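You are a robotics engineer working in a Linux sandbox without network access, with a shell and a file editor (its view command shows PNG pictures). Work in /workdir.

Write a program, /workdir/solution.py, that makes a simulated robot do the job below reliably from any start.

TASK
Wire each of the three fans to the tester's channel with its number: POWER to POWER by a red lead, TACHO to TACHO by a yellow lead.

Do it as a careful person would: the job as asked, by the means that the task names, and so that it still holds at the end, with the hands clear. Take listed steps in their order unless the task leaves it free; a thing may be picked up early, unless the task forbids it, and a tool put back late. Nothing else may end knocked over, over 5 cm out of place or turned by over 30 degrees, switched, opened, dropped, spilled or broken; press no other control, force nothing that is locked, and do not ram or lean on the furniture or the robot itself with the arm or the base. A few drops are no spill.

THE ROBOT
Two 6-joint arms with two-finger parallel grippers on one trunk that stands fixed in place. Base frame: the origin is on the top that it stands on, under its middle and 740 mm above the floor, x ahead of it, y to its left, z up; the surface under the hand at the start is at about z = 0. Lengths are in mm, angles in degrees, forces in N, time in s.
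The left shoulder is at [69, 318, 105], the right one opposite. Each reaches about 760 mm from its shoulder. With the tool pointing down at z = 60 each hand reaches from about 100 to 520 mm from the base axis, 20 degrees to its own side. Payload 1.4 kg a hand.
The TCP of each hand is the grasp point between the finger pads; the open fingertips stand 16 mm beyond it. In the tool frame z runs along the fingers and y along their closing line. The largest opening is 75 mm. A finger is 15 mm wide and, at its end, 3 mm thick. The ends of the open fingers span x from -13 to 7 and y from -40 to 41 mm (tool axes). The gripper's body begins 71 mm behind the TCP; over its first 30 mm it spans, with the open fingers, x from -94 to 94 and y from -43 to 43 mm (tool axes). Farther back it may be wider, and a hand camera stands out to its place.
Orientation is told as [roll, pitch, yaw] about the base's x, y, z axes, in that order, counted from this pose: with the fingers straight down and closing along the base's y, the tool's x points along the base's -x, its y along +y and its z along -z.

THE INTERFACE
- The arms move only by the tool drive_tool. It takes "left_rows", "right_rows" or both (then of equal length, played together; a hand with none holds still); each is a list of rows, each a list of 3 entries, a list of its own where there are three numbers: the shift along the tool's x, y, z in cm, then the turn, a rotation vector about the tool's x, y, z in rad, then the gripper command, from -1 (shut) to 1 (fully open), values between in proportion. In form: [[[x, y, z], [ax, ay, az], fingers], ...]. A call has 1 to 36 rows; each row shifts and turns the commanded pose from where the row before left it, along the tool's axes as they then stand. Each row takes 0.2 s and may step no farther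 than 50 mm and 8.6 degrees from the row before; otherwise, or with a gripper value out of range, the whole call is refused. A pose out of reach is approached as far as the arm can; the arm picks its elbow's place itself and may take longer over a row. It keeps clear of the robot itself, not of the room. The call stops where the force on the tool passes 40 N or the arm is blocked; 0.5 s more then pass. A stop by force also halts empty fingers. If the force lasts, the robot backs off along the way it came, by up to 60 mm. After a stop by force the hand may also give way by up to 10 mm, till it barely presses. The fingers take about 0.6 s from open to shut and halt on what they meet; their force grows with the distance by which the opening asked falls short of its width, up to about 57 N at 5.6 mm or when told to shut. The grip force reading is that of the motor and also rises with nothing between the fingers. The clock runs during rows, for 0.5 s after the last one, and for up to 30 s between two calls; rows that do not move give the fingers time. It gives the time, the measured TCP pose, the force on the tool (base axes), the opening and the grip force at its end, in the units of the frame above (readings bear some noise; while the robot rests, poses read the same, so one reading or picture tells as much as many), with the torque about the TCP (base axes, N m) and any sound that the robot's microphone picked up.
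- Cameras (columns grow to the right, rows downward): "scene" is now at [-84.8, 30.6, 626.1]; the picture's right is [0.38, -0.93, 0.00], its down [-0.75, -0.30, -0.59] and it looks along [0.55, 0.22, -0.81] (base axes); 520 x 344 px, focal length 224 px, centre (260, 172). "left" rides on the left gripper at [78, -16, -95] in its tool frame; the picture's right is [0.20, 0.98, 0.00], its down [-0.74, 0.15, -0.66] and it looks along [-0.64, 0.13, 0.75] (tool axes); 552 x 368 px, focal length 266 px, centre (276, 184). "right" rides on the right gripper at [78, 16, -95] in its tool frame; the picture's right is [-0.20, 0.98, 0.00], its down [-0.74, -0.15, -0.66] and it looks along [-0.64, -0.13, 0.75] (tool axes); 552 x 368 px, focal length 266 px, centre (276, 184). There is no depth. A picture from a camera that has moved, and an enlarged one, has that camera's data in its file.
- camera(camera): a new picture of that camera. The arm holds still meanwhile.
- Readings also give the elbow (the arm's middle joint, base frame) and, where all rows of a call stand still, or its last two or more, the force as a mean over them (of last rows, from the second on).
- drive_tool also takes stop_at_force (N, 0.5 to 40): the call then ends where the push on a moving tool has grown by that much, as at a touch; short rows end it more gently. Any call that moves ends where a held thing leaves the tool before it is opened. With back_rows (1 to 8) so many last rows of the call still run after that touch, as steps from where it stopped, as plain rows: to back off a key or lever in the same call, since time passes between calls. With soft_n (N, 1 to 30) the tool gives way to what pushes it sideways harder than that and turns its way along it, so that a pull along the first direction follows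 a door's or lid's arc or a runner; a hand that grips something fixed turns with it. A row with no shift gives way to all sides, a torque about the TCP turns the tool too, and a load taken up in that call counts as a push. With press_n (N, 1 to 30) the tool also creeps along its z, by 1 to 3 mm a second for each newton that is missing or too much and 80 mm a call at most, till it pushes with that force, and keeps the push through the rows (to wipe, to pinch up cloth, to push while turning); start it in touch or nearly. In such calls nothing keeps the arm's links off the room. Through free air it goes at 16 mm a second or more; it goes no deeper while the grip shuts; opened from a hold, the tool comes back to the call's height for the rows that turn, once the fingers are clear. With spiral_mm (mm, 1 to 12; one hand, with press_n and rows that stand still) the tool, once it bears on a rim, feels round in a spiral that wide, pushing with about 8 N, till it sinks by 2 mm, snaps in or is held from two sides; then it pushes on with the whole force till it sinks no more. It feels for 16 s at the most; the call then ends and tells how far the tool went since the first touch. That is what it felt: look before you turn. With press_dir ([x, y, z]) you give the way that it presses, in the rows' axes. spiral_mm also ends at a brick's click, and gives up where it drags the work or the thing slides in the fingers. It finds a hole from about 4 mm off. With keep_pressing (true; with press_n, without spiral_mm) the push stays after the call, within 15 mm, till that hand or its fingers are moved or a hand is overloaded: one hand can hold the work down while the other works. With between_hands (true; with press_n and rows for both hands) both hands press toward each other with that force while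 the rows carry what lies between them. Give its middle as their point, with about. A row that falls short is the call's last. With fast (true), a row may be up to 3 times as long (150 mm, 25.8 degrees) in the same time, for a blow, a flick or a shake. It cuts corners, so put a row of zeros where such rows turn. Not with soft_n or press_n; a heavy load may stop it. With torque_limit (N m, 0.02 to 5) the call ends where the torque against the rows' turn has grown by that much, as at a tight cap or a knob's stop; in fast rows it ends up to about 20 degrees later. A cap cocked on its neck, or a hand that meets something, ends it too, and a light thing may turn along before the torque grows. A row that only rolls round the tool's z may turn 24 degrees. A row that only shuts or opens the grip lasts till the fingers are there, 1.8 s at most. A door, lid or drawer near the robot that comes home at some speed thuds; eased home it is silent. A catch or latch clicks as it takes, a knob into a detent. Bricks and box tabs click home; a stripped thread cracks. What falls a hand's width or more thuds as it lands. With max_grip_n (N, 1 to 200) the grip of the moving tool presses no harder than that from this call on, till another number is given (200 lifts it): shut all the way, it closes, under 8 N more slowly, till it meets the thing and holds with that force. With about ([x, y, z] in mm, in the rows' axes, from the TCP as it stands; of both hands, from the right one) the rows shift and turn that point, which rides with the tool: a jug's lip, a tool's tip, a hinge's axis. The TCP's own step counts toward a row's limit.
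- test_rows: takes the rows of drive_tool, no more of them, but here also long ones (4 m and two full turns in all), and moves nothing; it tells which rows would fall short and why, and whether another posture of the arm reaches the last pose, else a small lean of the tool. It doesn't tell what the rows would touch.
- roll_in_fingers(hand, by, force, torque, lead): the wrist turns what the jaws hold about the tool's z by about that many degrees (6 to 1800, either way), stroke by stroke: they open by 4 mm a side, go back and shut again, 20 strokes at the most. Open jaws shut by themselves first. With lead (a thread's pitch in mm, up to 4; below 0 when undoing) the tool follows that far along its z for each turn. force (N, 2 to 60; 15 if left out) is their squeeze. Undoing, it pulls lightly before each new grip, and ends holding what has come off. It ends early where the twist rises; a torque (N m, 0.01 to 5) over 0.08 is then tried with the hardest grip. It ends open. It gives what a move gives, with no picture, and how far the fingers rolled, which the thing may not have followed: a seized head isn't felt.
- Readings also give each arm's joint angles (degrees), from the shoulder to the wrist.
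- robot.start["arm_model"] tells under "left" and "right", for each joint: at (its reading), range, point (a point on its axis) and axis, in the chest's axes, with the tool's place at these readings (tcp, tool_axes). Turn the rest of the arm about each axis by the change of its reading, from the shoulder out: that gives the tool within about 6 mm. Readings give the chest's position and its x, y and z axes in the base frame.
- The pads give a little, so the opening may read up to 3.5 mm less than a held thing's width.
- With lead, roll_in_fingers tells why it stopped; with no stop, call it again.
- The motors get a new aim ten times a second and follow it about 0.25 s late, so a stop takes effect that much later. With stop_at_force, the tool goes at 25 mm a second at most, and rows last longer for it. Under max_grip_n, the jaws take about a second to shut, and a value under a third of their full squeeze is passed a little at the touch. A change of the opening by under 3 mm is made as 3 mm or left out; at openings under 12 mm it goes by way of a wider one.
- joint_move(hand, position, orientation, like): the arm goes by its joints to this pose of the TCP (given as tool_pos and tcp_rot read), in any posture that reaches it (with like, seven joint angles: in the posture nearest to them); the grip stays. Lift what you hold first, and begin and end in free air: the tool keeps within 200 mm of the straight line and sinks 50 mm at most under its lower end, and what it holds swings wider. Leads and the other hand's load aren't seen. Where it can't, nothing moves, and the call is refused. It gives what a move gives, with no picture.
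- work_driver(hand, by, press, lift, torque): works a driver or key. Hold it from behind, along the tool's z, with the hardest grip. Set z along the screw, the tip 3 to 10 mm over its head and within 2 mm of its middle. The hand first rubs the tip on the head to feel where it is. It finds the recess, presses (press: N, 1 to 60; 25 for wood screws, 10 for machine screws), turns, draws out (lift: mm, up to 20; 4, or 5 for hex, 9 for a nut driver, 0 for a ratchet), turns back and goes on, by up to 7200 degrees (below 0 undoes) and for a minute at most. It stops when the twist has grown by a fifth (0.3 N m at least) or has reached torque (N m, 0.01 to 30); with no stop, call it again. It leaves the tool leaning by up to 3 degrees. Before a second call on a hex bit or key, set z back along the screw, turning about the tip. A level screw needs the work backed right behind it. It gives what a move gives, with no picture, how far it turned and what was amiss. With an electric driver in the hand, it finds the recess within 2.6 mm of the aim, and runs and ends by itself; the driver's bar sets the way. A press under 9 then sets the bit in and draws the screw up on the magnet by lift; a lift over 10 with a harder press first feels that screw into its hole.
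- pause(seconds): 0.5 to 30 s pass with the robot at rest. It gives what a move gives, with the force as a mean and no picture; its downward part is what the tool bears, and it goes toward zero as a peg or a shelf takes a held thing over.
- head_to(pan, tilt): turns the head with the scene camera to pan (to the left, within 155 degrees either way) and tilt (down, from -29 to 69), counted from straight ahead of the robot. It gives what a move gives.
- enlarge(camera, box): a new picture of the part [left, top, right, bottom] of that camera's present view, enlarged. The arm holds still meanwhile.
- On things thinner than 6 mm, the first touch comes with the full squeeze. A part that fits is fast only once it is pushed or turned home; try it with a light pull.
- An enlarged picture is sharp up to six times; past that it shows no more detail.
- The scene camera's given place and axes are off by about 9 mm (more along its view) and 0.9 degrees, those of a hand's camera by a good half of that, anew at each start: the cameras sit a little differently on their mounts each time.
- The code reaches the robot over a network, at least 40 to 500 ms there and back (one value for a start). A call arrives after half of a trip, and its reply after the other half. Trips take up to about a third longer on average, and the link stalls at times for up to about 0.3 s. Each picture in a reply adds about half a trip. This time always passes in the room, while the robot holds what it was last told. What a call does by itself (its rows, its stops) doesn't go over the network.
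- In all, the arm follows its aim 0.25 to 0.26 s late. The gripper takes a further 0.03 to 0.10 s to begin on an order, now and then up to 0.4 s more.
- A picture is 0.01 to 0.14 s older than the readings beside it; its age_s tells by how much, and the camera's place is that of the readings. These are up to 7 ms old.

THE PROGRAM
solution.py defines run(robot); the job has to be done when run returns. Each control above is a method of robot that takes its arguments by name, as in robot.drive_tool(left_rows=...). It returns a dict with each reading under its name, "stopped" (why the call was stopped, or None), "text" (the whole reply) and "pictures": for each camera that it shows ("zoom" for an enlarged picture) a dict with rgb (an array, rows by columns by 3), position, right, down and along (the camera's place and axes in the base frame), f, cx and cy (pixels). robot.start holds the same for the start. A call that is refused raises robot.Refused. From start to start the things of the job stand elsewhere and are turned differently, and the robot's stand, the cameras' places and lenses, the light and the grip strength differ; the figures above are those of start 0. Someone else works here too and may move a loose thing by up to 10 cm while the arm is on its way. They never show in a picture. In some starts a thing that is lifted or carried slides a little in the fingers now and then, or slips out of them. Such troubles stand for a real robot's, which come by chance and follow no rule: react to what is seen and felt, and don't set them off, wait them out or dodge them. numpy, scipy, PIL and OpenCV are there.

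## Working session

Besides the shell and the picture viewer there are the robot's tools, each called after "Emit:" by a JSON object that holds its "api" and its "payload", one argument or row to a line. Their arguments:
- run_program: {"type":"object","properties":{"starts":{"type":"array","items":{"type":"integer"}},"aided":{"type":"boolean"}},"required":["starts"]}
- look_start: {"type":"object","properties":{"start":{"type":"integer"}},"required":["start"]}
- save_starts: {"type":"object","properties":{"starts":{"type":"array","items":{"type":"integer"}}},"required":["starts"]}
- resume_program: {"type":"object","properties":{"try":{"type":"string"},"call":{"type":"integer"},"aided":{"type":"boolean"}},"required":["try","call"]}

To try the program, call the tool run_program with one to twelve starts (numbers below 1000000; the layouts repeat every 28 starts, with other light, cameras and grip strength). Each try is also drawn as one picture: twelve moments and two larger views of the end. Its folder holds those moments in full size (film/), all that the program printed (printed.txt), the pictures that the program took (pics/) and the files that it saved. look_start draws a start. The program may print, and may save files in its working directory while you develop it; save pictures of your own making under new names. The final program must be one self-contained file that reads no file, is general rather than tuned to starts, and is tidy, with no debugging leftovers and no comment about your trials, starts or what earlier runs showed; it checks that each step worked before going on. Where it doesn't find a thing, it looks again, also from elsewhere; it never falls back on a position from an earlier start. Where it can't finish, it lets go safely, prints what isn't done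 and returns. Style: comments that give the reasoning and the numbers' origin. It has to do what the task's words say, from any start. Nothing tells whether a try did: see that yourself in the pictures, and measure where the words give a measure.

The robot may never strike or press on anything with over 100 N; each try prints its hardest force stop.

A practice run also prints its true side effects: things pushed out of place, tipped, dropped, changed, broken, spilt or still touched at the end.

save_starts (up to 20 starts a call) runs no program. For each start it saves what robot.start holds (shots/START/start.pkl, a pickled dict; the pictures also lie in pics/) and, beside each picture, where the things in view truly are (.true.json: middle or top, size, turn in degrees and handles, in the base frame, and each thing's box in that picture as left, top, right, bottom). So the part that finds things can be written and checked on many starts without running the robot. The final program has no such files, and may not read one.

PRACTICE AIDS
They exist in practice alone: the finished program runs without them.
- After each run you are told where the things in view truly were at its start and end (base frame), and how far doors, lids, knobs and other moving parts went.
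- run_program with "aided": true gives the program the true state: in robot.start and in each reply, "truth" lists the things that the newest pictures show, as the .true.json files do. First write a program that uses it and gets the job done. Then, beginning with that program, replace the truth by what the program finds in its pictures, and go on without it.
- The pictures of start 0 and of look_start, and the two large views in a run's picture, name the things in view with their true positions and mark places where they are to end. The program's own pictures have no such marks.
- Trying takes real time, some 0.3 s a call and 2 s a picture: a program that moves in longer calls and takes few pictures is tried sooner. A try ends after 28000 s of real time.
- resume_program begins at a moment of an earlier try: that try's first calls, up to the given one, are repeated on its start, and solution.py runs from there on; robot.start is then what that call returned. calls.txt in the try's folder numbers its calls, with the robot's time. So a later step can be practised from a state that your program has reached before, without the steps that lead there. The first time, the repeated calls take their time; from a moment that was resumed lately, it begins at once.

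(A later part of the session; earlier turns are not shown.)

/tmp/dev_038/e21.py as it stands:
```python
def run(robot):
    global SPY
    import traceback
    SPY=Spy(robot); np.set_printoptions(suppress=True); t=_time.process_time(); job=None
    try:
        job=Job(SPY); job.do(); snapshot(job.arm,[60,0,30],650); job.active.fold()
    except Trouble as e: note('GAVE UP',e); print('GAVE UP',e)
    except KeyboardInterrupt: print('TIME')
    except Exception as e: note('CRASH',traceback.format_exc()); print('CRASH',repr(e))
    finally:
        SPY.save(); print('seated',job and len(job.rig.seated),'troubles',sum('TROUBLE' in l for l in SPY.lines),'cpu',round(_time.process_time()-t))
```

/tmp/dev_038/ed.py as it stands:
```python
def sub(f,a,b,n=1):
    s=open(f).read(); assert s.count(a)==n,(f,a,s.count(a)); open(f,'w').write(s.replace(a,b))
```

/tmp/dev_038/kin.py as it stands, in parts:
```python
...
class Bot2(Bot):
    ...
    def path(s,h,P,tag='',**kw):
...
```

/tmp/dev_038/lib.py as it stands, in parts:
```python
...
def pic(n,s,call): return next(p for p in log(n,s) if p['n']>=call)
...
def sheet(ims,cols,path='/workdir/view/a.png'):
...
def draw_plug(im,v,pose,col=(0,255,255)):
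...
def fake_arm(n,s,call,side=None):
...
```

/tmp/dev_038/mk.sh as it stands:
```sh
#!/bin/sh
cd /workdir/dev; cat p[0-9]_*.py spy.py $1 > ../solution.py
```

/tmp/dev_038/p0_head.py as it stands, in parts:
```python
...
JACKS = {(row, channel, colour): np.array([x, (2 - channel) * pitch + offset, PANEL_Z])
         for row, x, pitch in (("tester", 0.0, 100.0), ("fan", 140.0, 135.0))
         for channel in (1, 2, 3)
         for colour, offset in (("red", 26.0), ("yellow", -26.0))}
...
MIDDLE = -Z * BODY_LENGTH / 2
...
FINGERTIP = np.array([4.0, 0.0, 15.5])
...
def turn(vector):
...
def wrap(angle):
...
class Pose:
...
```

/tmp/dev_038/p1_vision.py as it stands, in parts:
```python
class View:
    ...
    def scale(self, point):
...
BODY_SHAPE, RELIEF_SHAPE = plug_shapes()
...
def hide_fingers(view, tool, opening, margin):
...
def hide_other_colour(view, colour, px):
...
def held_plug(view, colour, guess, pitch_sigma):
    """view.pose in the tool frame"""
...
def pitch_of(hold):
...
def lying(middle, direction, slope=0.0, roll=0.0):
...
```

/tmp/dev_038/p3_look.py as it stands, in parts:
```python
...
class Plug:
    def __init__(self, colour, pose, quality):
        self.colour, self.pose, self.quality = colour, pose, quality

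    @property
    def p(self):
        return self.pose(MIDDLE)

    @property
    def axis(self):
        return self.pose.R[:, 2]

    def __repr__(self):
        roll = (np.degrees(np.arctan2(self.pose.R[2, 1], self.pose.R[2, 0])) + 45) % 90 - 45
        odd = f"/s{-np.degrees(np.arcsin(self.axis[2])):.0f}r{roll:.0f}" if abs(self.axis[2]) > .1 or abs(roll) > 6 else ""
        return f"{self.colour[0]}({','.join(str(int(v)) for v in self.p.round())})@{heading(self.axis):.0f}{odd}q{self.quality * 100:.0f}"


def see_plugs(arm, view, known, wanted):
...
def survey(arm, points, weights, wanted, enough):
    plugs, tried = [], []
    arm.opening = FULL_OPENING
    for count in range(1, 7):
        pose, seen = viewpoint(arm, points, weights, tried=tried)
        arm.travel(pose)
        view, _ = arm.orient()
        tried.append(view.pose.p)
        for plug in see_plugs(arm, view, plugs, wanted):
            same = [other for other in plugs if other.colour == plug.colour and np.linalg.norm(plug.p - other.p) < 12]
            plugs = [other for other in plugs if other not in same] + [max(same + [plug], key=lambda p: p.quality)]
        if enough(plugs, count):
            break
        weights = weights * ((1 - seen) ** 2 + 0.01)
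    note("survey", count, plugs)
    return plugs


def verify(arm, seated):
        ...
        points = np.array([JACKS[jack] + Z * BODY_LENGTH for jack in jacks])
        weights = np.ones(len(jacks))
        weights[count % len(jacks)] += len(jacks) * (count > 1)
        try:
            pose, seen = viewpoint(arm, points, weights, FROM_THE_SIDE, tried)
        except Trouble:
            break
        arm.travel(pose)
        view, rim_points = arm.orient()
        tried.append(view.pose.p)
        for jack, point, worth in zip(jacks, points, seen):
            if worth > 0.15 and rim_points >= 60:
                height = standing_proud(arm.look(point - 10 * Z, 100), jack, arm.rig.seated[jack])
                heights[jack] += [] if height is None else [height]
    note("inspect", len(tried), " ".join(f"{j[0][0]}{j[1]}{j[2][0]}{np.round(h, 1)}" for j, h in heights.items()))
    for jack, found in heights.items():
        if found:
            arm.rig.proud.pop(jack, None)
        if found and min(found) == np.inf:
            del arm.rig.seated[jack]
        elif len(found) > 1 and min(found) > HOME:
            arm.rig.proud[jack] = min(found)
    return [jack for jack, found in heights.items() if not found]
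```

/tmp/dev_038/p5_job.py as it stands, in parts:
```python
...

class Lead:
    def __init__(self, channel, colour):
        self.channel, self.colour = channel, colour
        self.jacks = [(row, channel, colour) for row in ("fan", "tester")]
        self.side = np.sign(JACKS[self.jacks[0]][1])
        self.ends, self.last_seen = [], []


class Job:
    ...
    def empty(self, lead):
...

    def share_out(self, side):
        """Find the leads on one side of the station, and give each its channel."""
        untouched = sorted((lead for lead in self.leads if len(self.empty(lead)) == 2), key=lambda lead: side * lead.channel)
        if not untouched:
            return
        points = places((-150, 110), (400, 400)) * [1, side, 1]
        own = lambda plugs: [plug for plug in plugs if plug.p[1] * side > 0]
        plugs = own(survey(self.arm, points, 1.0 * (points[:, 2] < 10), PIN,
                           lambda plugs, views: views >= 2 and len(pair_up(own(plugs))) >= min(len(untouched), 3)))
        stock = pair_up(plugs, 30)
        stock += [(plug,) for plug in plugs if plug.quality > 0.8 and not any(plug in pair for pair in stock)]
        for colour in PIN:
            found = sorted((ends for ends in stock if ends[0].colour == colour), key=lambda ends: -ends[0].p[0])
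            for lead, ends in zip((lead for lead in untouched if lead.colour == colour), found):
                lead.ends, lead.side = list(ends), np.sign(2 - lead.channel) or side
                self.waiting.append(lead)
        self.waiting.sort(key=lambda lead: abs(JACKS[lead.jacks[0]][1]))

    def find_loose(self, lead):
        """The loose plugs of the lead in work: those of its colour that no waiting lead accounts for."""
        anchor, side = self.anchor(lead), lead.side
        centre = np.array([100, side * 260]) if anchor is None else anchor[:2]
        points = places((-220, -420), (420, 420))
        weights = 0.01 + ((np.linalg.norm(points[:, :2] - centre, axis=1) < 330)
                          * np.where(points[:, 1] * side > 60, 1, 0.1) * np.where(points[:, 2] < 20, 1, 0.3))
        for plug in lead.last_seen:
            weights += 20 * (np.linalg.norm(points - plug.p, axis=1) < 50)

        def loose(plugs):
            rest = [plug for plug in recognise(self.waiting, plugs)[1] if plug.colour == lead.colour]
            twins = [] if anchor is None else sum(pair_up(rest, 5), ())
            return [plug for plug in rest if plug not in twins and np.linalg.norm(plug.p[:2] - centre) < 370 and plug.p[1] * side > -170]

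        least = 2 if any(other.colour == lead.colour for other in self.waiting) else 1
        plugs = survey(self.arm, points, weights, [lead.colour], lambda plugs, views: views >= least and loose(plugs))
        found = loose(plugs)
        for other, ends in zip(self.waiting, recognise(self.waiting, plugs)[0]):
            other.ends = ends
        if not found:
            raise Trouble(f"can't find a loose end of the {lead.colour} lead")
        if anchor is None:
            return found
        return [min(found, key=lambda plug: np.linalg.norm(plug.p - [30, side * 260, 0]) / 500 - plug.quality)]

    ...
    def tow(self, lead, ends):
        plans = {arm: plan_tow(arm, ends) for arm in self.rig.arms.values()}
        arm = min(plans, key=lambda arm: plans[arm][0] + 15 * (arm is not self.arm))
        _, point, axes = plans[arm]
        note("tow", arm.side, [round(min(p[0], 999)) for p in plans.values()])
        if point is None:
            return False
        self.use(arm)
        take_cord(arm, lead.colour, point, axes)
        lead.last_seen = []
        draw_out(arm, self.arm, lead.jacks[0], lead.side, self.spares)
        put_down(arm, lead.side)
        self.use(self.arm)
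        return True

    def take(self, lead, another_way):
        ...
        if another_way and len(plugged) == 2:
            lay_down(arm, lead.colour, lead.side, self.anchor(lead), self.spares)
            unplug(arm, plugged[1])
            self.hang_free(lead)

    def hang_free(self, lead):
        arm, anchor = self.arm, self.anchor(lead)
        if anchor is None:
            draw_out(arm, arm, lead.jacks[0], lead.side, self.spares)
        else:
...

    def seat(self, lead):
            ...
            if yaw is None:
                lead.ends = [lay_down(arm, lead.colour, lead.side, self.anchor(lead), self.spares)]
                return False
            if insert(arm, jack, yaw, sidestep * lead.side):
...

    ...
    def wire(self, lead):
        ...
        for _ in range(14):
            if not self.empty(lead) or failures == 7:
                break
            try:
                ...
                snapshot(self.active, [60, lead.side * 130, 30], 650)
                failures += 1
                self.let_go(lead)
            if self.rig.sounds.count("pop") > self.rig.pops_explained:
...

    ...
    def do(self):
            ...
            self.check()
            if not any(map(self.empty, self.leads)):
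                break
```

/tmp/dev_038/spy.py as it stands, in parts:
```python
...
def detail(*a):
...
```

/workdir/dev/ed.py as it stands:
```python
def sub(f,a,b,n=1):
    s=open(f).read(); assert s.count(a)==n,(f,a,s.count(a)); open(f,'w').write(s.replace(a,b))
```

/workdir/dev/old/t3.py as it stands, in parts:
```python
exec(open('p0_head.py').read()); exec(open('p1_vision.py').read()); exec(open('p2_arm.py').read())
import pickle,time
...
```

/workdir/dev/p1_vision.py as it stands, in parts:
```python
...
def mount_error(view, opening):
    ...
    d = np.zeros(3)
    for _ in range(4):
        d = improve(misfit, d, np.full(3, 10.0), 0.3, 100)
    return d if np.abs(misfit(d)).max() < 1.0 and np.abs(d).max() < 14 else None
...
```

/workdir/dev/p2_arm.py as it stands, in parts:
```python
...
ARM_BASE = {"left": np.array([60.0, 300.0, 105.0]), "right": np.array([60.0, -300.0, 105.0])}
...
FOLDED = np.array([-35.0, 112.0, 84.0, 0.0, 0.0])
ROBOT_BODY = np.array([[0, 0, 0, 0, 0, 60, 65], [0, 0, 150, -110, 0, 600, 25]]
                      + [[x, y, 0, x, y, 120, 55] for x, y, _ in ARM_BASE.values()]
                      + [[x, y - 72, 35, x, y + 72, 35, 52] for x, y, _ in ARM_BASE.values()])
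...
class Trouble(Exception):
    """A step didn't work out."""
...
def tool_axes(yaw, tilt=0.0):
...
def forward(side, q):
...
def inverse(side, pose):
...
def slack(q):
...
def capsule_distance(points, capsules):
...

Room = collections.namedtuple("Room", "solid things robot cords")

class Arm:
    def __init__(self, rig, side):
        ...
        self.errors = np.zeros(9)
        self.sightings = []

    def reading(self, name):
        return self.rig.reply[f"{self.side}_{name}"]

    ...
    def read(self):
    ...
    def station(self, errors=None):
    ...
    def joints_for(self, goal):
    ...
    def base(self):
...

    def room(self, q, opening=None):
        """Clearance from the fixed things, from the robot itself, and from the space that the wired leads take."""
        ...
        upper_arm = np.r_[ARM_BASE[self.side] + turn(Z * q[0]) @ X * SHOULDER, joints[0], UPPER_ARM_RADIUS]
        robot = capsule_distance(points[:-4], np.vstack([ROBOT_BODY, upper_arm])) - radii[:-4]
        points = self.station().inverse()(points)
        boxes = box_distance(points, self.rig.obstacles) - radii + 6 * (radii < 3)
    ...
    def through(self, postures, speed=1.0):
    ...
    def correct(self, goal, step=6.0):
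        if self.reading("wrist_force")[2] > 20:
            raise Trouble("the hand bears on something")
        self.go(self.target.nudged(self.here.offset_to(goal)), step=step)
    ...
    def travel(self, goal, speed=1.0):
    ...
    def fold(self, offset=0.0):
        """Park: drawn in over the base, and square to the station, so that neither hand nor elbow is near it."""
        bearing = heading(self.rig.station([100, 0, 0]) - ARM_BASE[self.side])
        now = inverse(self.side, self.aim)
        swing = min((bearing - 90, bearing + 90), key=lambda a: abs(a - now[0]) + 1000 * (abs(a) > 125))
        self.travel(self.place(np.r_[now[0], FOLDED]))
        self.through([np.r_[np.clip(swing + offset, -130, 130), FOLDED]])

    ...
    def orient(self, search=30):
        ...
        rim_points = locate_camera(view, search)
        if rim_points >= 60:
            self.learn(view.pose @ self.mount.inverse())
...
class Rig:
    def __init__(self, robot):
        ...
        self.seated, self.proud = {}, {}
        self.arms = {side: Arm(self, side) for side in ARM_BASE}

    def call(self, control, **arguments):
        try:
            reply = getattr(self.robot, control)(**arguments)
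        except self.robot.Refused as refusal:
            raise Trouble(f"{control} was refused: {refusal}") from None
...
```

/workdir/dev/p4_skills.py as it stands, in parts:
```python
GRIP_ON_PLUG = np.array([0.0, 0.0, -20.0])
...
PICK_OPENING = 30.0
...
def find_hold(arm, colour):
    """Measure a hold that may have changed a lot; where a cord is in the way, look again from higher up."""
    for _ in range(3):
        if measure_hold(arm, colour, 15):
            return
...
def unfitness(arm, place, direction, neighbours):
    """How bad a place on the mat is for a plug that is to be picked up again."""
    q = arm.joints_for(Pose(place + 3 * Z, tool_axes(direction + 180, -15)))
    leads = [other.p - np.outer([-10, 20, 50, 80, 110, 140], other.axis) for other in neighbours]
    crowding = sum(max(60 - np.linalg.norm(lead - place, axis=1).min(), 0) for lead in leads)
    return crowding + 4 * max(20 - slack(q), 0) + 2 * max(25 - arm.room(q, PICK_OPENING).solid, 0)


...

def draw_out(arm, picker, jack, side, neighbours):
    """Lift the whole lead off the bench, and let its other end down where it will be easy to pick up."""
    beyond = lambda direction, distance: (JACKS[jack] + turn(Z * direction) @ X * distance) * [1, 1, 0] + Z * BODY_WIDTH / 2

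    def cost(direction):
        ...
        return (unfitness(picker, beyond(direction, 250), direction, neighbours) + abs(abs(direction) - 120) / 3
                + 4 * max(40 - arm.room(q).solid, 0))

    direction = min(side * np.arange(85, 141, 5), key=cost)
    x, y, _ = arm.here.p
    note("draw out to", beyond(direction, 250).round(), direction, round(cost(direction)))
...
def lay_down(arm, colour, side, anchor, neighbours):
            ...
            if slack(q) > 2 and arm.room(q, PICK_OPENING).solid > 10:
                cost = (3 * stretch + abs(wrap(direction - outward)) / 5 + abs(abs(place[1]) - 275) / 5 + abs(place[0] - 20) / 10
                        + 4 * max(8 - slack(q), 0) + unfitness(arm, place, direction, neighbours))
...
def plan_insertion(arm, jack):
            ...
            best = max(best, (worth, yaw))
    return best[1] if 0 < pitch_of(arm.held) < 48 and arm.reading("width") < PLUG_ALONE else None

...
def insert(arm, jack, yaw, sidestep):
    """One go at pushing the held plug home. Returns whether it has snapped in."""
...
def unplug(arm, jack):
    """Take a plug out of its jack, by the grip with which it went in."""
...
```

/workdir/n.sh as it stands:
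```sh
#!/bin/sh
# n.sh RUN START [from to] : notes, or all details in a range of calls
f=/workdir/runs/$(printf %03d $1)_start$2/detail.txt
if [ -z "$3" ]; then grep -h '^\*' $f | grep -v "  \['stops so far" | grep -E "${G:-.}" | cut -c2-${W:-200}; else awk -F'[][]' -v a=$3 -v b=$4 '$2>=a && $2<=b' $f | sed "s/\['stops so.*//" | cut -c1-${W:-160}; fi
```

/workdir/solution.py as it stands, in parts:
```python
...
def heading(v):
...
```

```bash
cd /workdir/dev; cat > /tmp/t1.py <<'EOF'
import sys; sys.path.insert(0,'/workdir/dev')
from lib import *
ims=[]
for n,s,c,colour in [(38,42,441,'red'),(38,42,540,'red'),(38,42,677,'red'),(38,42,216,'red')]:
    p=pic(n,s,c); v=View(p,Pose(*p['mount']))
    hide_fingers(v,Pose(0*Z,np.eye(3)),13,0.9); hide_other_colour(v,colour,v.scale(FINGERTIP))
    g=Pose([-1,0,29],turn(Y*25)); out=[]
    pivot=g(GRIP_ON_PLUG); fits=[held_plug(v,colour,g,15)]
    for by in (15,-12,35,60,85):
        axes=turn(Y*by)@g.R; fits.append(held_plug(v,colour,Pose(pivot-axes@GRIP_ON_PLUG,axes),15))
    print(c,[(h.p.round(1).tolist(),round(pitch_of(h)),round(q,2)) for h,q in fits])
    im=p['rgb'].copy(); im=np.clip(im*1.8,0,255).astype('u1'); draw_plug(im,v,max(fits,key=lambda f:f[1])[0])
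    m=v.mask[colour]; cs=cv2.findContours(m.astype('u1'),cv2.RETR_EXTERNAL,cv2.CHAIN_APPROX_NONE)[0]; cv2.drawContours(im,cs,-1,(0,255,0),1)
    im[v.hidden]=im[v.hidden]*.8+[0,0,50]
    ims.append(cv2.resize(im[:,130:430],None,fx=1,fy=1))
sheet(ims,4)
EOF
python3 /tmp/t1.py
```

```text
441 [([-2.6, 0.2, 24.0], 45, np.float64(0.98)), ([-8.4, -0.4, 28.6], 19, np.float64(0.46)), ([-2.7, 0.2, 24.0], 45, np.float64(0.98)), ([-2.4, 0.2, 23.8], 47, np.float64(0.98)), ([-2.2, 0.2, 23.7], 48, np.float64(0.99)), ([-2.0, 0.2, 23.6], 49, np.float64(0.99))]
540 [([-4.5, -0.0, 29.6], 39, np.float64(1.0)), ([-4.5, -0.0, 29.6], 39, np.float64(1.0)), ([-4.5, -0.0, 29.6], 39, np.float64(1.0)), ([-4.7, -0.0, 29.8], 39, np.float64(1.0)), ([-4.6, -0.0, 29.8], 40, np.float64(1.0)), ([-4.6, -0.0, 29.8], 40, np.float64(1.0))]
677 [([-10.1, -0.2, 33.0], 17, np.float64(0.45)), ([-10.1, -0.2, 33.1], 18, np.float64(0.45)), ([-10.1, -0.2, 33.0], 16, np.float64(0.46)), ([-2.4, -0.1, 27.1], 57, np.float64(1.0)), ([-2.3, -0.1, 27.1], 58, np.float64(1.0)), ([-2.3, -0.1, 27.0], 58, np.float64(1.0))]
216 [([-3.5, -0.1, 29.6], 25, np.float64(0.87)), ([-3.4, -0.1, 29.5], 25, np.float64(0.88)), ([-3.4, -0.1, 29.5], 25, np.float64(0.88)), ([-3.4, -0.1, 29.5], 24, np.float64(0.88)), ([-3.4, -0.1, 29.4], 24, np.float64(0.9)), ([-3.4, -0.1, 29.4], 25, np.float64(0.9))]
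```

View /workdir/view/a.png

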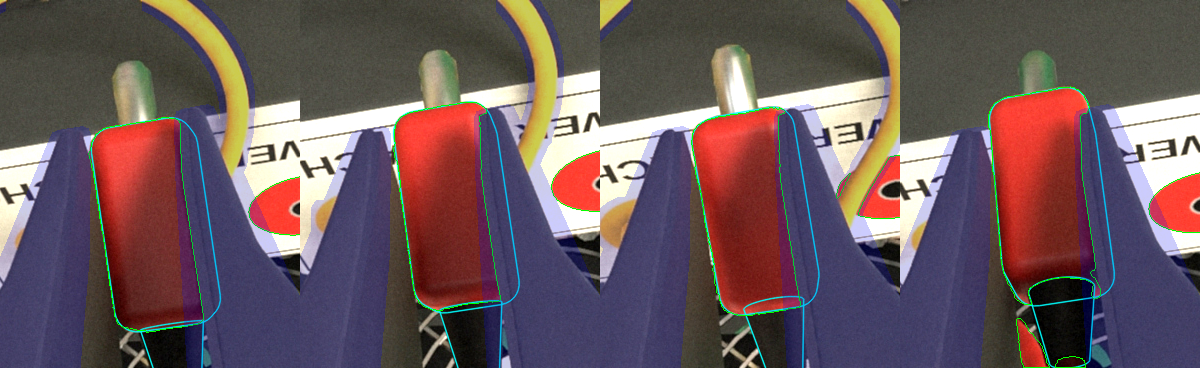

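```bash
cd /workdir; cat > /tmp/st.py <<'EOF'
import glob,re,collections,numpy as np
B=collections.defaultdict(collections.Counter)
for d in sorted(glob.glob('runs/03[0-8]_start*')):
    try: L=open(d+'/detail.txt').read().split('\n')
    except: continue
    pitch=None
    for i,l in enumerate(L):
        m=re.search(r'\] hold \[.*\] (-?\d+) (\S+)',l)
        if m and float(m[2])>.72: pitch=int(m[1])
        m=re.match(r"\*\[(\d+)\] insert .*\] (True|False)",l)
        if m:
            rock=[x for x in L[i+1:i+6] if 'rocked' in x]
            B[pitch//4*4]['ok' if m[2]=='True' else 'rock' if rock and 'True' in rock[0] else 'FAIL']+=1
for k in sorted(B): print(k,dict(B[k]))
EOF
python3 /tmp/st.py; for a in "36 585 600" "45 664 672" "53 634 640" "32 283 295"; do set -- $a; echo "== $1"; W=130 ./n.sh 38 $1 $2 $3 | grep -v "orient\|EXC"; done
```

```text
8 {'rock': 2, 'ok': 8}
12 {'ok': 58, 'FAIL': 1, 'rock': 10}
16 {'ok': 83, 'rock': 10, 'FAIL': 1}
20 {'ok': 101, 'rock': 4, 'FAIL': 1}
24 {'ok': 72, 'rock': 2, 'FAIL': 4}
28 {'ok': 46, 'FAIL': 9}
32 {'ok': 9, 'rock': 1}
36 {'ok': 3, 'FAIL': 1}
40 {'rock': 1, 'FAIL': 1}
44 {'FAIL': 2}
== 36
[585] drive r t1181.5 [   4. -307.   29.] yaw -21 tilt 9 F[-0.6, 1.3, -0.2] w13.5   
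[586] drive r t1183.3 [   4. -307.   61.] yaw -21 tilt 9 F[-2.9, 0.1, -0.6] w13.5   
[587] hold [18.   0.3  8.8] 100 0.99
*[587] draw out to [ -52. -322.    7.] -140 7
[588] drive r t1190.2 [ -20. -264.  363.] yaw -61 tilt 64 F[1.5, 0.3, 2.3] w13.5   
[589] drive r t1193.1 [-112. -311.  368.] yaw -74 tilt 65 F[-0.5, 1.0, -2.2] w13.5   
[590] drive r t1198.0 [ -99. -299.  220.] yaw -72 tilt 45 F[0.1, -0.8, 0.1] w13.5   
[591] hold [17.1  0.1 10. ] 100 1.0
[592] drive r t1205.6 [  55. -142.   82.] yaw -0 tilt 38 F[-0.1, -1.0, -0.1] w13.5   
[594] drive r t1208.4 [  53. -140.   49.] yaw 0 tilt 38 F[-0.8, 0.3, 0.1] w13.5   
[595] drive r t1209.8 [  53. -139.   48.] yaw 1 tilt 38 F[-1.0, 0.3, -0.1] w13.9 {'max_grip_n': 2}  
[596] drive r t1211.9 [  46. -140.   49.] yaw 1 tilt 38 F[2.6, 1.4, -0.3] w13.9   
[597] drive r t1214.6 [  35. -140.   58.] yaw 1 tilt 36 F[1.2, 3.0, -1.1] w13.9   
[598] drive r t1217.5 [  34. -141.   60.] yaw -0 tilt 16 F[-0.8, 2.1, -0.4] w13.9   
*[599] drive r t1220.8 [  37. -147.   50.] yaw -1 tilt -8 F[-0.1, -0.3, -0.3] w0.0  stopped in row 11 (right hand): the held thing
*[599] TROUBLE the arm was stopped
== 45
[664] set in [ 1.2  1.1 -0.1]
[665] drive r t1294.3 [ 122. -164.   88.] yaw 11 tilt 24 F[2.7, -0.1, 1.9] w12.8   
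[666] set in [ 1.   0.8 -1.1]
[667] drive r t1298.2 [ 120. -162.   78.] yaw 10 tilt 26 F[-0.6, 0.0, -1.6] w12.8 {'press_n': 25, 'spiral_mm': 4} stopped in row 1
*[668] insert ('fan', 3, 'yellow') yaw 10 tip [ 1.   0.8 -1.1] 0.3 0 -> [  0.3  -0.  -10. ] False
[669] drive r t1303.0 [ 118. -168.   70.] yaw 9 tilt 33 F[-0.3, -1.9, 2.8] w0.0 {'press_n': 25} stopped in row 20 (right hand): th
*[670] rocked True
[671] drive r t1304.3 [ 119. -169.   70.] yaw 9 tilt 33 F[0.5, -0.6, 1.5] w26.0   
[672] drive r t1307.7 [  77. -178.  127.] yaw 10 tilt 32 F[-0.5, 0.5, -1.1] w26.0   
== 53
[634] set in [ 0.1 -0.4 -1.6]
[635] drive l t1505.0 [127. 108.  70.] yaw -0 tilt 28 F[-1.7, -0.3, -2.1] w12.9 {'press_n': 25, 'spiral_mm': 4} stopped in row 10 
*[636] insert ('fan', 1, 'yellow') yaw 0 tip [ 0.1 -0.4 -1.6] 0.1 0 -> [  0.4   0.  -11.4] False
[637] drive l t1511.2 [129. 108.  70.] yaw -1 tilt 32 F[-1.3, -1.2, -0.3] w12.9 {'press_n': 25} stopped in row 25 (left hand): the
*[638] rocked False
[639] drive l t1515.0 [127. 107.  92.] yaw -1 tilt 30 F[-0.3, 0.2, -1.0] w12.9   
== 32
[283] set in [-0.4  0.3  1. ]
[284] drive l t587.5 [116. 161.  77.] yaw 1 tilt 41 F[-0.8, -0.2, 0.9] w13.0   
[285] set in [ 0.6  0.2 -2.3]
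[286] drive l t605.4 [112. 160.  68.] yaw -4 tilt 48 F[-1.1, 0.0, 10.4] w13.0 {'press_n': 25, 'spiral_mm': 4}  ['the left tool wen
*[287] drive l t606.6 [113. 161.  70.] yaw -4 tilt 49 F[1.3, -0.5, -0.1] w13.0 {'stop_at_force': 0.5} stopped in row 3 (left hand)
*[288] insert ('fan', 1, 'red') yaw 0 tip [ 0.6  0.2 -2.3] 0.6 0 -> [ 1.5  0.4 -5.3] False
[289] drive l t613.0 [124. 158.  66.] yaw -3 tilt 49 F[0.0, 1.1, 1.0] w13.0 {'press_n': 25} stopped in row 28 (left hand): the for
*[290] rocked True
[291] drive l t614.9 [124. 159.  65.] yaw -3 tilt 49 F[2.8, 4.1, 2.6] w25.7   
[292] drive l t618.3 [ 78. 161. 130.] yaw -3 tilt 48 F[1.2, -0.7, -1.4] w26.0   
[293] joint l t619.4 [ 79. 162. 135.] yaw -2 tilt 48 F[-1.4, -2.2, -0.8] w26.0 {'hand': 'left', 'position': [307.215626994815, 409
[294] drive l t624.7 [-14. 135. 228.] yaw -54 tilt 3 F[0.3, 1.5, -1.0] w75.0   
```

```bash
cd /workdir/dev; cat > /tmp/t1.py <<'EOF'
import sys; sys.path.insert(0,'/workdir/dev')
from lib import *
arm=fake_arm(38,46,753); print(arm.base.round(),pitch_of(arm.held),arm.held.p.round())
mk=lambda c,x,y,h: Plug(c,lying(np.array([x,y,7.]),h),1)
nb=[mk('yellow',252,-253,79),mk('yellow',300,-262,79),mk('red',130,-242,105),mk('red',83,-255,105)]
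side=-1; anchor=JACKS[('fan',2,'yellow')]
pitch = pitch_of(arm.held); tilt = np.clip(pitch - 90 * np.sign(pitch), -28, 35)
outline = np.vstack([arm.held(BODY_SHAPE), arm.held([Z * 14]), [FINGERTIP]]); lowest = (outline @ tool_axes(0, tilt).T)[:, 2].min()
for place in ([20,-215,7.],[-10,-215,7.]):
  place=np.array(place)
  for direction in range(-180,180,15):
    axes = tool_axes(direction + 180 * (pitch > 0), tilt)
    pose = Pose(np.r_[(place - axes @ arm.held(MIDDLE))[:2], 2 - lowest], axes); q=arm.joints_for(pose)
    q2=arm.joints_for(Pose(place + 3 * Z, tool_axes(direction + 180, -15)))
    if slack(q)>-10: print(place[0],direction,round(slack(q)),round(arm.room(q,30).solid),'| pick slack',round(slack(q2)),round(arm.room(q2,30).solid),'unfit',round(unfitness(arm,place,direction,nb)),'stretch',round(np.linalg.norm((place-anchor)[:2])))
EOF
python3 /tmp/t1.py; cd ..; python3 ls.py 38 46:621,629,630,754,762,763,820,821 4 0.5
```

```text
[-217.  102.  105.] -70.18243841944236 [-22.   0.  16.]
20.0 -165 3 22 | pick slack 18 -4 unfit 65 stretch 224
20.0 -150 18 9 | pick slack 26 -2 unfit 55 stretch 224
20.0 -135 30 14 | pick slack 31 -4 unfit 58 stretch 224
20.0 -120 37 20 | pick slack 15 -11 unfit 90 stretch 224
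20.0 -105 43 15 | pick slack -1 -9 unfit 154 stretch 224
20.0 -90 48 -9 | pick slack -19 -4 unfit 214 stretch 224
20.0 -75 52 4 | pick slack -37 -5 unfit 287 stretch 224
20.0 -60 53 20 | pick slack -55 -11 unfit 371 stretch 224
20.0 -45 53 18 | pick slack -50 -8 unfit 347 stretch 224
20.0 -30 51 18 | pick slack -32 -3 unfit 265 stretch 224
20.0 -15 48 21 | pick slack -14 9 unfit 169 stretch 224
20.0 0 42 26 | pick slack 3 21 unfit 76 stretch 224
20.0 15 36 31 | pick slack 20 28 unfit 1 stretch 224
20.0 30 29 30 | pick slack 32 29 unfit 0 stretch 224
20.0 45 14 30 | pick slack 25 29 unfit 0 stretch 224
20.0 60 -2 33 | pick slack 18 29 unfit 9 stretch 224
-10.0 -180 -9 26 | pick slack 16 4 unfit 56 stretch 241
-10.0 -165 6 21 | pick slack 23 12 unfit 27 stretch 241
-10.0 -150 22 18 | pick slack 29 -1 unfit 51 stretch 241
-10.0 -135 33 18 | pick slack 28 -8 unfit 65 stretch 241
-10.0 -120 40 19 | pick slack 12 -11 unfit 104 stretch 241
-10.0 -105 46 -8 | pick slack -5 -9 unfit 169 stretch 241
-10.0 -90 50 -2 | pick slack -23 -4 unfit 229 stretch 241
-10.0 -75 53 23 | pick slack -41 -9 unfit 312 stretch 241
-10.0 -60 55 20 | pick slack -60 -11 unfit 389 stretch 241
-10.0 -45 54 18 | pick slack -46 -8 unfit 328 stretch 241
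-10.0 -30 52 18 | pick slack -27 -1 unfit 240 stretch 241
-10.0 -15 48 21 | pick slack -9 13 unfit 141 stretch 241
-10.0 0 42 26 | pick slack 8 23 unfit 52 stretch 241
-10.0 15 36 31 | pick slack 24 28 unfit 0 stretch 241
-10.0 30 26 30 | pick slack 32 29 unfit 0 stretch 241
-10.0 45 10 30 | pick slack 25 29 unfit 0 stretch 241
-10.0 60 -5 33 | pick slack 19 29 unfit 4 stretch 241
8
```

View /workdir/view/a.png

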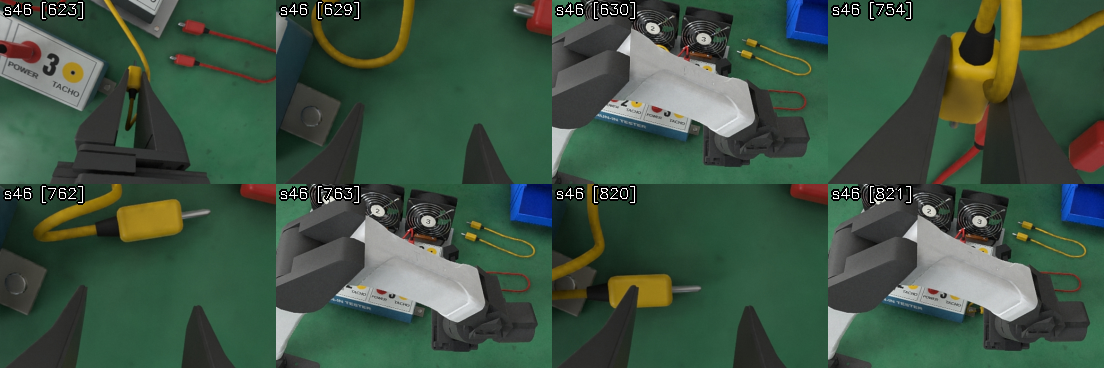

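```bash
cd /workdir/dev; cat > /tmp/e1.py <<'EOF'
from ed import sub
# lay-down: keep to the cord's own direction
sub('p4_skills.py','''    q = arm.joints_for(Pose(place + 3 * Z, tool_axes(direction + 180, -15)))
    leads =''','''    postures = {tilt: arm.joints_for(Pose(place + 3 * Z, tool_axes(direction + 180, tilt))) for tilt in (-15, 5)}
    leads =''')
sub('p4_skills.py','''    return crowding + 4 * max(20 - slack(q), 0) + 2 * max(25 - arm.room(q, PICK_OPENING).solid, 0)
''','''    return crowding + min(tilt + 15 + 4 * max(20 - slack(q), 0) + 2 * max(25 - arm.room(q, PICK_OPENING).solid, 0)
                          for tilt, q in postures.items())
''')
sub('p4_skills.py','''                cost = (3 * stretch + abs(wrap(direction - outward)) / 5 + abs(''','''                bend = abs(wrap(direction - outward))
                cost = (3 * stretch + bend / 5 + (anchor is not None) * max(bend - 60, 0) + abs(''')
sub('p4_skills.py','''0 < pitch_of(arm.held) < 48''','''0 < pitch_of(arm.held) < 42''')
# draw-out varies
sub('p4_skills.py','''def draw_out(arm, picker, jack, side, neighbours):
    """Lift the whole lead off the bench, and let its other end down where it will be easy to pick up."""
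''','''def draw_out(arm, picker, lead, neighbours):
    """Lift the whole lead off the bench, and let its other end down where it will be easy to pick up."""
    jack, side = lead.jacks[0], lead.side
''')
sub('p4_skills.py','''                + 4 * max(40 - arm.room(q).solid, 0))

    direction = min(side * np.arange(85, 141, 5), key=cost)
''','''                + 4 * max(40 - arm.room(q).solid, 0) + 60 * sum(abs(direction - before) < 12 for before in lead.drawn))

    direction = min(side * np.arange(85, 141, 5), key=cost)
    if arm.held:
        lead.drawn.append(direction)
''')
sub('p5_job.py','draw_out(arm, self.arm, lead.jacks[0], lead.side, self.spares)','draw_out(arm, self.arm, lead, self.spares)')
sub('p5_job.py','draw_out(arm, arm, lead.jacks[0], lead.side, self.spares)','draw_out(arm, arm, lead, self.spares)')
sub('p5_job.py','self.ends, self.last_seen = [], []','self.ends, self.last_seen, self.drawn = [], [], []')
# laid plugs are looked for, not assumed
sub('p5_job.py','''                lead.ends = [lay_down(arm, lead.colour, lead.side, self.anchor(lead), self.spares)]
                return False''','''                self.lay_down(lead)
                return False''')
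sub('p5_job.py','''                lead.ends = [lay_down(arm, lead.colour, lead.side, self.anchor(lead), self.spares)]
        with''','''                self.lay_down(lead)
        with''')
sub('p5_job.py','''            lay_down(arm, lead.colour, lead.side, self.anchor(lead), self.spares)
            unplug(arm, plugged[1])
            self.hang_free(lead)
''','''            self.lay_down(lead)
            unplug(arm, plugged[1])
            self.hang_free(lead)

    def lay_down(self, lead):
        lead.last_seen = [lay_down(self.active, lead.colour, lead.side, self.anchor(lead), self.spares)]
''')
sub('p5_job.py','''    def hang_free(self, lead):
        arm, anchor = self.arm, self.anchor(lead)
''','''    def hang_free(self, lead):
        arm, anchor, lead.last_seen = self.arm, self.anchor(lead), []
''')
# a lead that isn't there
sub('p5_job.py','''            raise Trouble(f"can't find a loose end''','''            raise (Missing if anchor is None else Trouble)(f"can't find a loose end''')
sub('p5_job.py','''class Lead:''','''class Missing(Trouble):
    """No part of a lead was found."""


class Lead:''')
sub('p5_job.py','''                failures += 1
''','''                failures += 4 if isinstance(trouble, Missing) else 1
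''')
sub('p5_job.py','''if not self.empty(lead) or failures == 7:''','''if not self.empty(lead) or failures >= 7 or self.out_of_time:''')
sub('p5_job.py','''    def share_out(self, side):''','''    @property
    def out_of_time(self):
        return self.rig.reply["clock"] > 7000

    def share_out(self, side):''')
sub('p5_job.py','''        for _ in range(3):
            for side''','''        for _ in range(4):
            for side''')
sub('p5_job.py','''            if not any(map(self.empty, self.leads)):''','''            if self.out_of_time or not any(map(self.empty, self.leads)):''')
# survey: views without jacks
sub('p3_look.py','''        view, _ = arm.orient()
        tried.append(view.pose.p)
        for plug in see_plugs(arm, view, plugs, wanted):
            same = [other for other in plugs if other.colour == plug.colour and np.linalg.norm(plug.p - other.p) < 12]
            plugs = [other for other in plugs if other not in same] + [max(same + [plug], key=lambda p: p.quality)]
''','''        view, rim_points = arm.orient()
        tried.append(view.pose.p)
        earlier, plugs = plugs, see_plugs(arm, view, plugs, wanted)
        for plug in plugs:
            plug.sure = rim_points >= 60
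        for old in earlier:
            new = min(plugs, key=old.unlikeness, default=None)
            if new is None or old.unlikeness(new) > 1:
                plugs.append(old)
            else:
                plugs[plugs.index(new)] = max(old, new, key=lambda plug: (plug.sure, plug.quality))
''')
EOF
PYTHONPATH=. python3 /tmp/e1.py; cd ..; grep -h "survey" runs/03[4-8]*/detail.txt | python3 -c "
import sys,re,numpy as np,itertools
for l in sys.stdin:
    P=[(m[0],np.array(list(map(int,m[1:4]))),int(m[4])) for m in re.findall(r'(\w)\((-?\d+),(-?\d+),(-?\d+)\)@(-?\d+)',l)]
    for a,b in itertools.combinations(P,2):
        d=np.linalg.norm(a[1]-b[1])
        if a[0]==b[0] and d<36: print(l[:7],a,b,round(d))
"; W=120 ./n.sh 38 46 1 21 | grep orient
```

```text
*[232]  ('r', array([154, 238,   7]), -15) ('r', array([146, 224,   7]), -23) 16
*[129]  ('y', array([ 54, 236,   9]), -27) ('y', array([ 68, 259,   9]), -9) 27
*[376]  ('r', array([-14, 316,   8]), 112) ('r', array([-37, 336,   7]), 117) 30
*[391]  ('r', array([-35, 335,   7]), 115) ('r', array([-12, 316,   7]), 119) 30
*[845]  ('r', array([  97, -278,    7]), 63) ('r', array([  65, -270,    7]), 45) 33
*[21] s ('r', array([308, 256,   8]), -79) ('r', array([274, 249,   9]), -82) 35
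*[21] s ('r', array([274, 249,   9]), -82) ('r', array([261, 247,   8]), -79) 13
*[1092] ('y', array([  12, -276,    9]), -98) ('y', array([  -5, -251,   10]), -157) 30
*[240]  ('r', array([150, 224,   7]), -19) ('r', array([156, 240,   7]), -9) 17
*[255]  ('r', array([162, 242,   6]), -10) ('r', array([150, 224,   7]), -18) 22
*[24] s ('r', array([362, 161,   7]), -83) ('r', array([378, 135,   7]), -87) 31
*[24] s ('y', array([ 97, 273,   8]), -105) ('y', array([106, 262,   8]), -107) 14
*[24] s ('y', array([144, 260,   8]), -105) ('y', array([151, 249,  10]), -107) 13
[11] orient 514
[13] orient 219
[16] orient 36
[19] orient 48
[21] orient 182
```

```bash
cd /workdir/dev; cat > /tmp/e1.py <<'EOF'
from ed import sub
sub('p3_look.py','''        earlier, plugs = plugs, see_plugs(arm, view, plugs, wanted)
        for plug in plugs:
            plug.sure = rim_points >= 60
        for old in earlier:
            new = min(plugs, key=old.unlikeness, default=None)
            if new is None or old.unlikeness(new) > 1:
                plugs.append(old)
            else:
                plugs[plugs.index(new)] = max(old, new, key=lambda plug: (plug.sure, plug.quality))
''','''        earlier = plugs
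        for plug in see_plugs(arm, view, plugs, wanted):
            plug.sure = rim_points >= ENOUGH_RIM
            off = lambda other: np.linalg.norm(plug.p - other.p)
            vague = [other for other in earlier if not (plug.sure and other.sure) and plug.axis @ other.axis > 0.95]
            same = sorted((other for other in plugs if other.colour == plug.colour and off(other) < (36 if other in vague else 12)), key=off)[:1]
            plugs = [other for other in plugs if other not in same] + [max(same + [plug], key=lambda p: (p.sure, p.quality))]
''')
sub('p3_look.py','''        self.colour, self.pose, self.quality = colour, pose, quality
''','''        self.colour, self.pose, self.quality = colour, pose, quality
        self.sure = True
''')
sub('p3_look.py','worth > 0.15 and rim_points >= 60','worth > 0.15 and rim_points >= ENOUGH_RIM')
sub('p2_arm.py','if rim_points >= 60:','if rim_points >= ENOUGH_RIM:')
sub('p2_arm.py','''Room = collections''','''ENOUGH_RIM = 60
Room = collections''')
sub('p2_arm.py','''        if self.reading("wrist_force")[2] > 20:
            raise Trouble("the hand bears on something")''','''        if np.linalg.norm(self.reading("wrist_force")) > 20:
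            raise Trouble("the hand is held back by something")''')
# the other arm as an obstacle
sub('p2_arm.py','''        robot = capsule_distance(points[:-4], np.vstack([ROBOT_BODY, upper_arm])) - radii[:-4]
''','''        robot = np.r_[capsule_distance(points[:-4], np.vstack([ROBOT_BODY, upper_arm])) - radii[:-4],
                      capsule_distance(points, self.other_arm) - radii]
''')
sub('p2_arm.py','''        self.sightings = []

''','''        self.sightings = []
        self.other_arm = None

''')
sub('p2_arm.py','''    def room(self, q, opening=None):''','''    def capsules(self):
        """This arm as it stands, as an obstacle for the other one."""
        pose, joints = forward(self.side, self.joints)
        chain = np.vstack([ARM_BASE[self.side], joints, pose([-44, 0, -72]), pose.p])
        camera = np.r_[pose([-44, 0, -110]), pose(self.mount.p), 35]
        return np.vstack([np.c_[chain[:-1], chain[1:], np.full(len(chain) - 1, 65)], camera])

    def room(self, q, opening=None):''')
sub('p2_arm.py','''        self.arms = {side: Arm(self, side) for side in ARM_BASE}
''','''        self.arms = {side: Arm(self, side) for side in ARM_BASE}

    def hand_over(self, arm):
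        """Let this arm plan its moves round the other one, which rests meanwhile."""
        arm.other_arm = next(other for other in self.arms.values() if other is not arm).capsules()
''')
sub('p2_arm.py','''        now = inverse(self.side, self.aim)
        swing = min((bearing - 90, bearing + 90), key=lambda a: abs(a - now[0]) + 1000 * (abs(a) > 125))
        self.travel(self.place(np.r_[now[0], FOLDED]))
''','''        swing = bearing + 90 * np.sign(ARM_BASE[self.side][1])
        self.travel(self.place(np.r_[inverse(self.side, self.aim)[0], FOLDED]))
''')
EOF
PYTHONPATH=. python3 /tmp/e1.py; grep -n "other_arm\|hand_over" p*.py
```

```text
p2_arm.py:106:        self.other_arm = None
p2_arm.py:179:                      capsule_distance(points, self.other_arm) - radii]
p2_arm.py:316:    def hand_over(self, arm):
p2_arm.py:318:        arm.other_arm = next(other for other in self.arms.values() if other is not arm).capsules()
```

```bash
cd /workdir/dev; cat > /tmp/e1.py <<'EOF'
from ed import sub
sub('p2_arm.py','''        self.other_arm = None
''','')
sub('p2_arm.py','''    def capsules(self):
        """This arm as it stands, as an obstacle for the other one."""
        pose, joints = forward(self.side, self.joints)
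        chain = np.vstack([ARM_BASE[self.side], joints, pose([-44, 0, -72]), pose.p])
        camera = np.r_[pose([-44, 0, -110]), pose(self.mount.p), 35]
        return np.vstack([np.c_[chain[:-1], chain[1:], np.full(len(chain) - 1, 65)], camera])
''','''    def parked(self, side, offset=0.0):
        """Drawn in over the base, and turned outward square to the station, so that neither hand nor elbow is near it."""
        bearing = heading(self.rig.station([100, 0, 0]) - ARM_BASE[side])
        return np.r_[np.clip(bearing + 90 * np.sign(ARM_BASE[side][1]) + offset, -130, 130), FOLDED]

    @functools.cached_property
    def other_arm(self):
        """Capsules round the other arm, which is parked while this one works."""
        side = "left" if self.side == "right" else "right"
        pose, joints = forward(side, self.parked(side))
        chain = np.vstack([ARM_BASE[side], joints, pose.p])
        return np.c_[chain[:-1], chain[1:], [65] * 4]
''')
sub('p2_arm.py','''
    def hand_over(self, arm):
        """Let this arm plan its moves round the other one, which rests meanwhile."""
        arm.other_arm = next(other for other in self.arms.values() if other is not arm).capsules()
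''','')
sub('p2_arm.py','''        """Park: drawn in over the base, and square to the station, so that neither hand nor elbow is near it."""
        bearing = heading(self.rig.station([100, 0, 0]) - ARM_BASE[self.side])
        swing = bearing + 90 * np.sign(ARM_BASE[self.side][1])
''','')
sub('p2_arm.py','''        self.through([np.r_[np.clip(swing + offset, -130, 130), FOLDED]])''','''        self.through([self.parked(self.side, offset)])''')
EOF
PYTHONPATH=. python3 /tmp/e1.py; sh mk.sh e21.py; python3 names.py ../solution.py; cd ..; G='' W=175 ./n.sh 38 45 | grep -B3 -A2 "missed the yellow cord" | cut -c1-170;  G='' W=175 ./n.sh 38 33 | grep -B3 -A1 "TROUBLE" | cut -c1-170; G='' W=175 ./n.sh 38 37 | grep -B2 "TROUBLE" | cut -c1-170; G='' W=175 ./n.sh 38 49 | grep -B2 "TROUBLE" | cut -c1-170; grep -h "cord \[" runs/03[4-8]*/detail.txt | cut -d' ' -f2- | sort -k9 | awk '{print $NF}' | sort -n | uniq -c | tr '\n' ' '
```

```text
undefined set()
unused ['run']
[535] tow right [999, 80]
[546] drive r t1039.8 [ 160. -352.   20.] yaw -117 tilt 38 F[0.2, 0.5, 0.6] w0.0 {'max_grip_n': 30} stopped in row 1 (right hand): the held thing left the tool; the comma
[547] cord [ 157. -353.    2.] yaw -115 tilt/lean [37. 20.] 0.0
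[547] TROUBLE missed the yellow cord
[547] EXC 
[553] survey 1 [y(247,-274,8)@69q100, y(205,-254,8)@77q100]
[553] tow right [999, 80]
[563] cord [ 195. -312.    2.] yaw -104 tilt/lean [37. 20.] 1.0
[563] TROUBLE missed the yellow cord
[563] EXC 
[568] survey 1 [y(254,-275,8)@71q100, y(191,-268,8)@80q100]
[69] grasp r(35,251,9)@126q89 yaw -54 tilt/lean [-8.  1.] cost 22
[93] push y 140.0 p0 74 tilt -9 [ 3.  3. -0.] [ 30. -13.  -7.] -> [-4. -0. 30.] 16
[117] insert ('tester', 2, 'red') yaw -20 tip [ 1.  -0.5 -2.1] 0.2 0 -> [  1.3  -0.6 -11. ] True
[124] TROUBLE the yellow plug isn't where it was seen
[124] EXC 
--
[526] insert ('tester', 3, 'red') yaw 20 tip [-0.1  0.1 -1. ] 0.1 0 -> [-0.1  0.1 -9.7] True
[529] tow right [999, 30]
[540] cord [ 278. -330.    2.] yaw -44 tilt/lean [30.  0.] 0.0
[540] TROUBLE missed the yellow cord
[540] EXC 
[389] survey 2 [r(79,-250,7)@59q100, y(24,-234,6)@-144q99, y(126,-221,8)@80q100, y(174,-228,8)@81q100]
[391] grasp y(23,-228,8)@-139q89 yaw 40 tilt/lean [-9. -1.] cost 23
[399] TROUBLE missed the yellow plug
--
[414] survey 2 [r(79,-250,7)@59q100, y(21,-228,7)@-147q95, y(126,-222,7)@79q98, y(175,-229,7)@80q100]
[416] grasp y(21,-226,10)@-145q95 yaw 36 tilt/lean [-8.  2.] cost 28
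[424] TROUBLE missed the yellow plug
[209] push y 140.0 p0 82 tilt -10 [2. 1. 0.] [ 26. -10.  -6.] -> [-4.  0. 32.] 18
[227] insert ('tester', 1, 'yellow') yaw 0 tip [ 0.   0.1 -2.3] 0.2 0 -> [  0.2   0.  -13.8] True
[234] TROUBLE the red plug isn't where it was seen
--
[240] survey 1 [r(150,224,7)@-19q98, r(156,240,7)@-9q95]
[242] grasp r(150,222,9)@-18q86 yaw 143 tilt/lean [-31.   9.] cost 64
[250] TROUBLE missed the red plug
      3 0.0       1 0.3       1 1.0       1 1.9       1 2.3       1 2.5       2 2.6       4 2.7       8 2.8       5 2.9       3 3.0       1 3.1       1 4.8 
```

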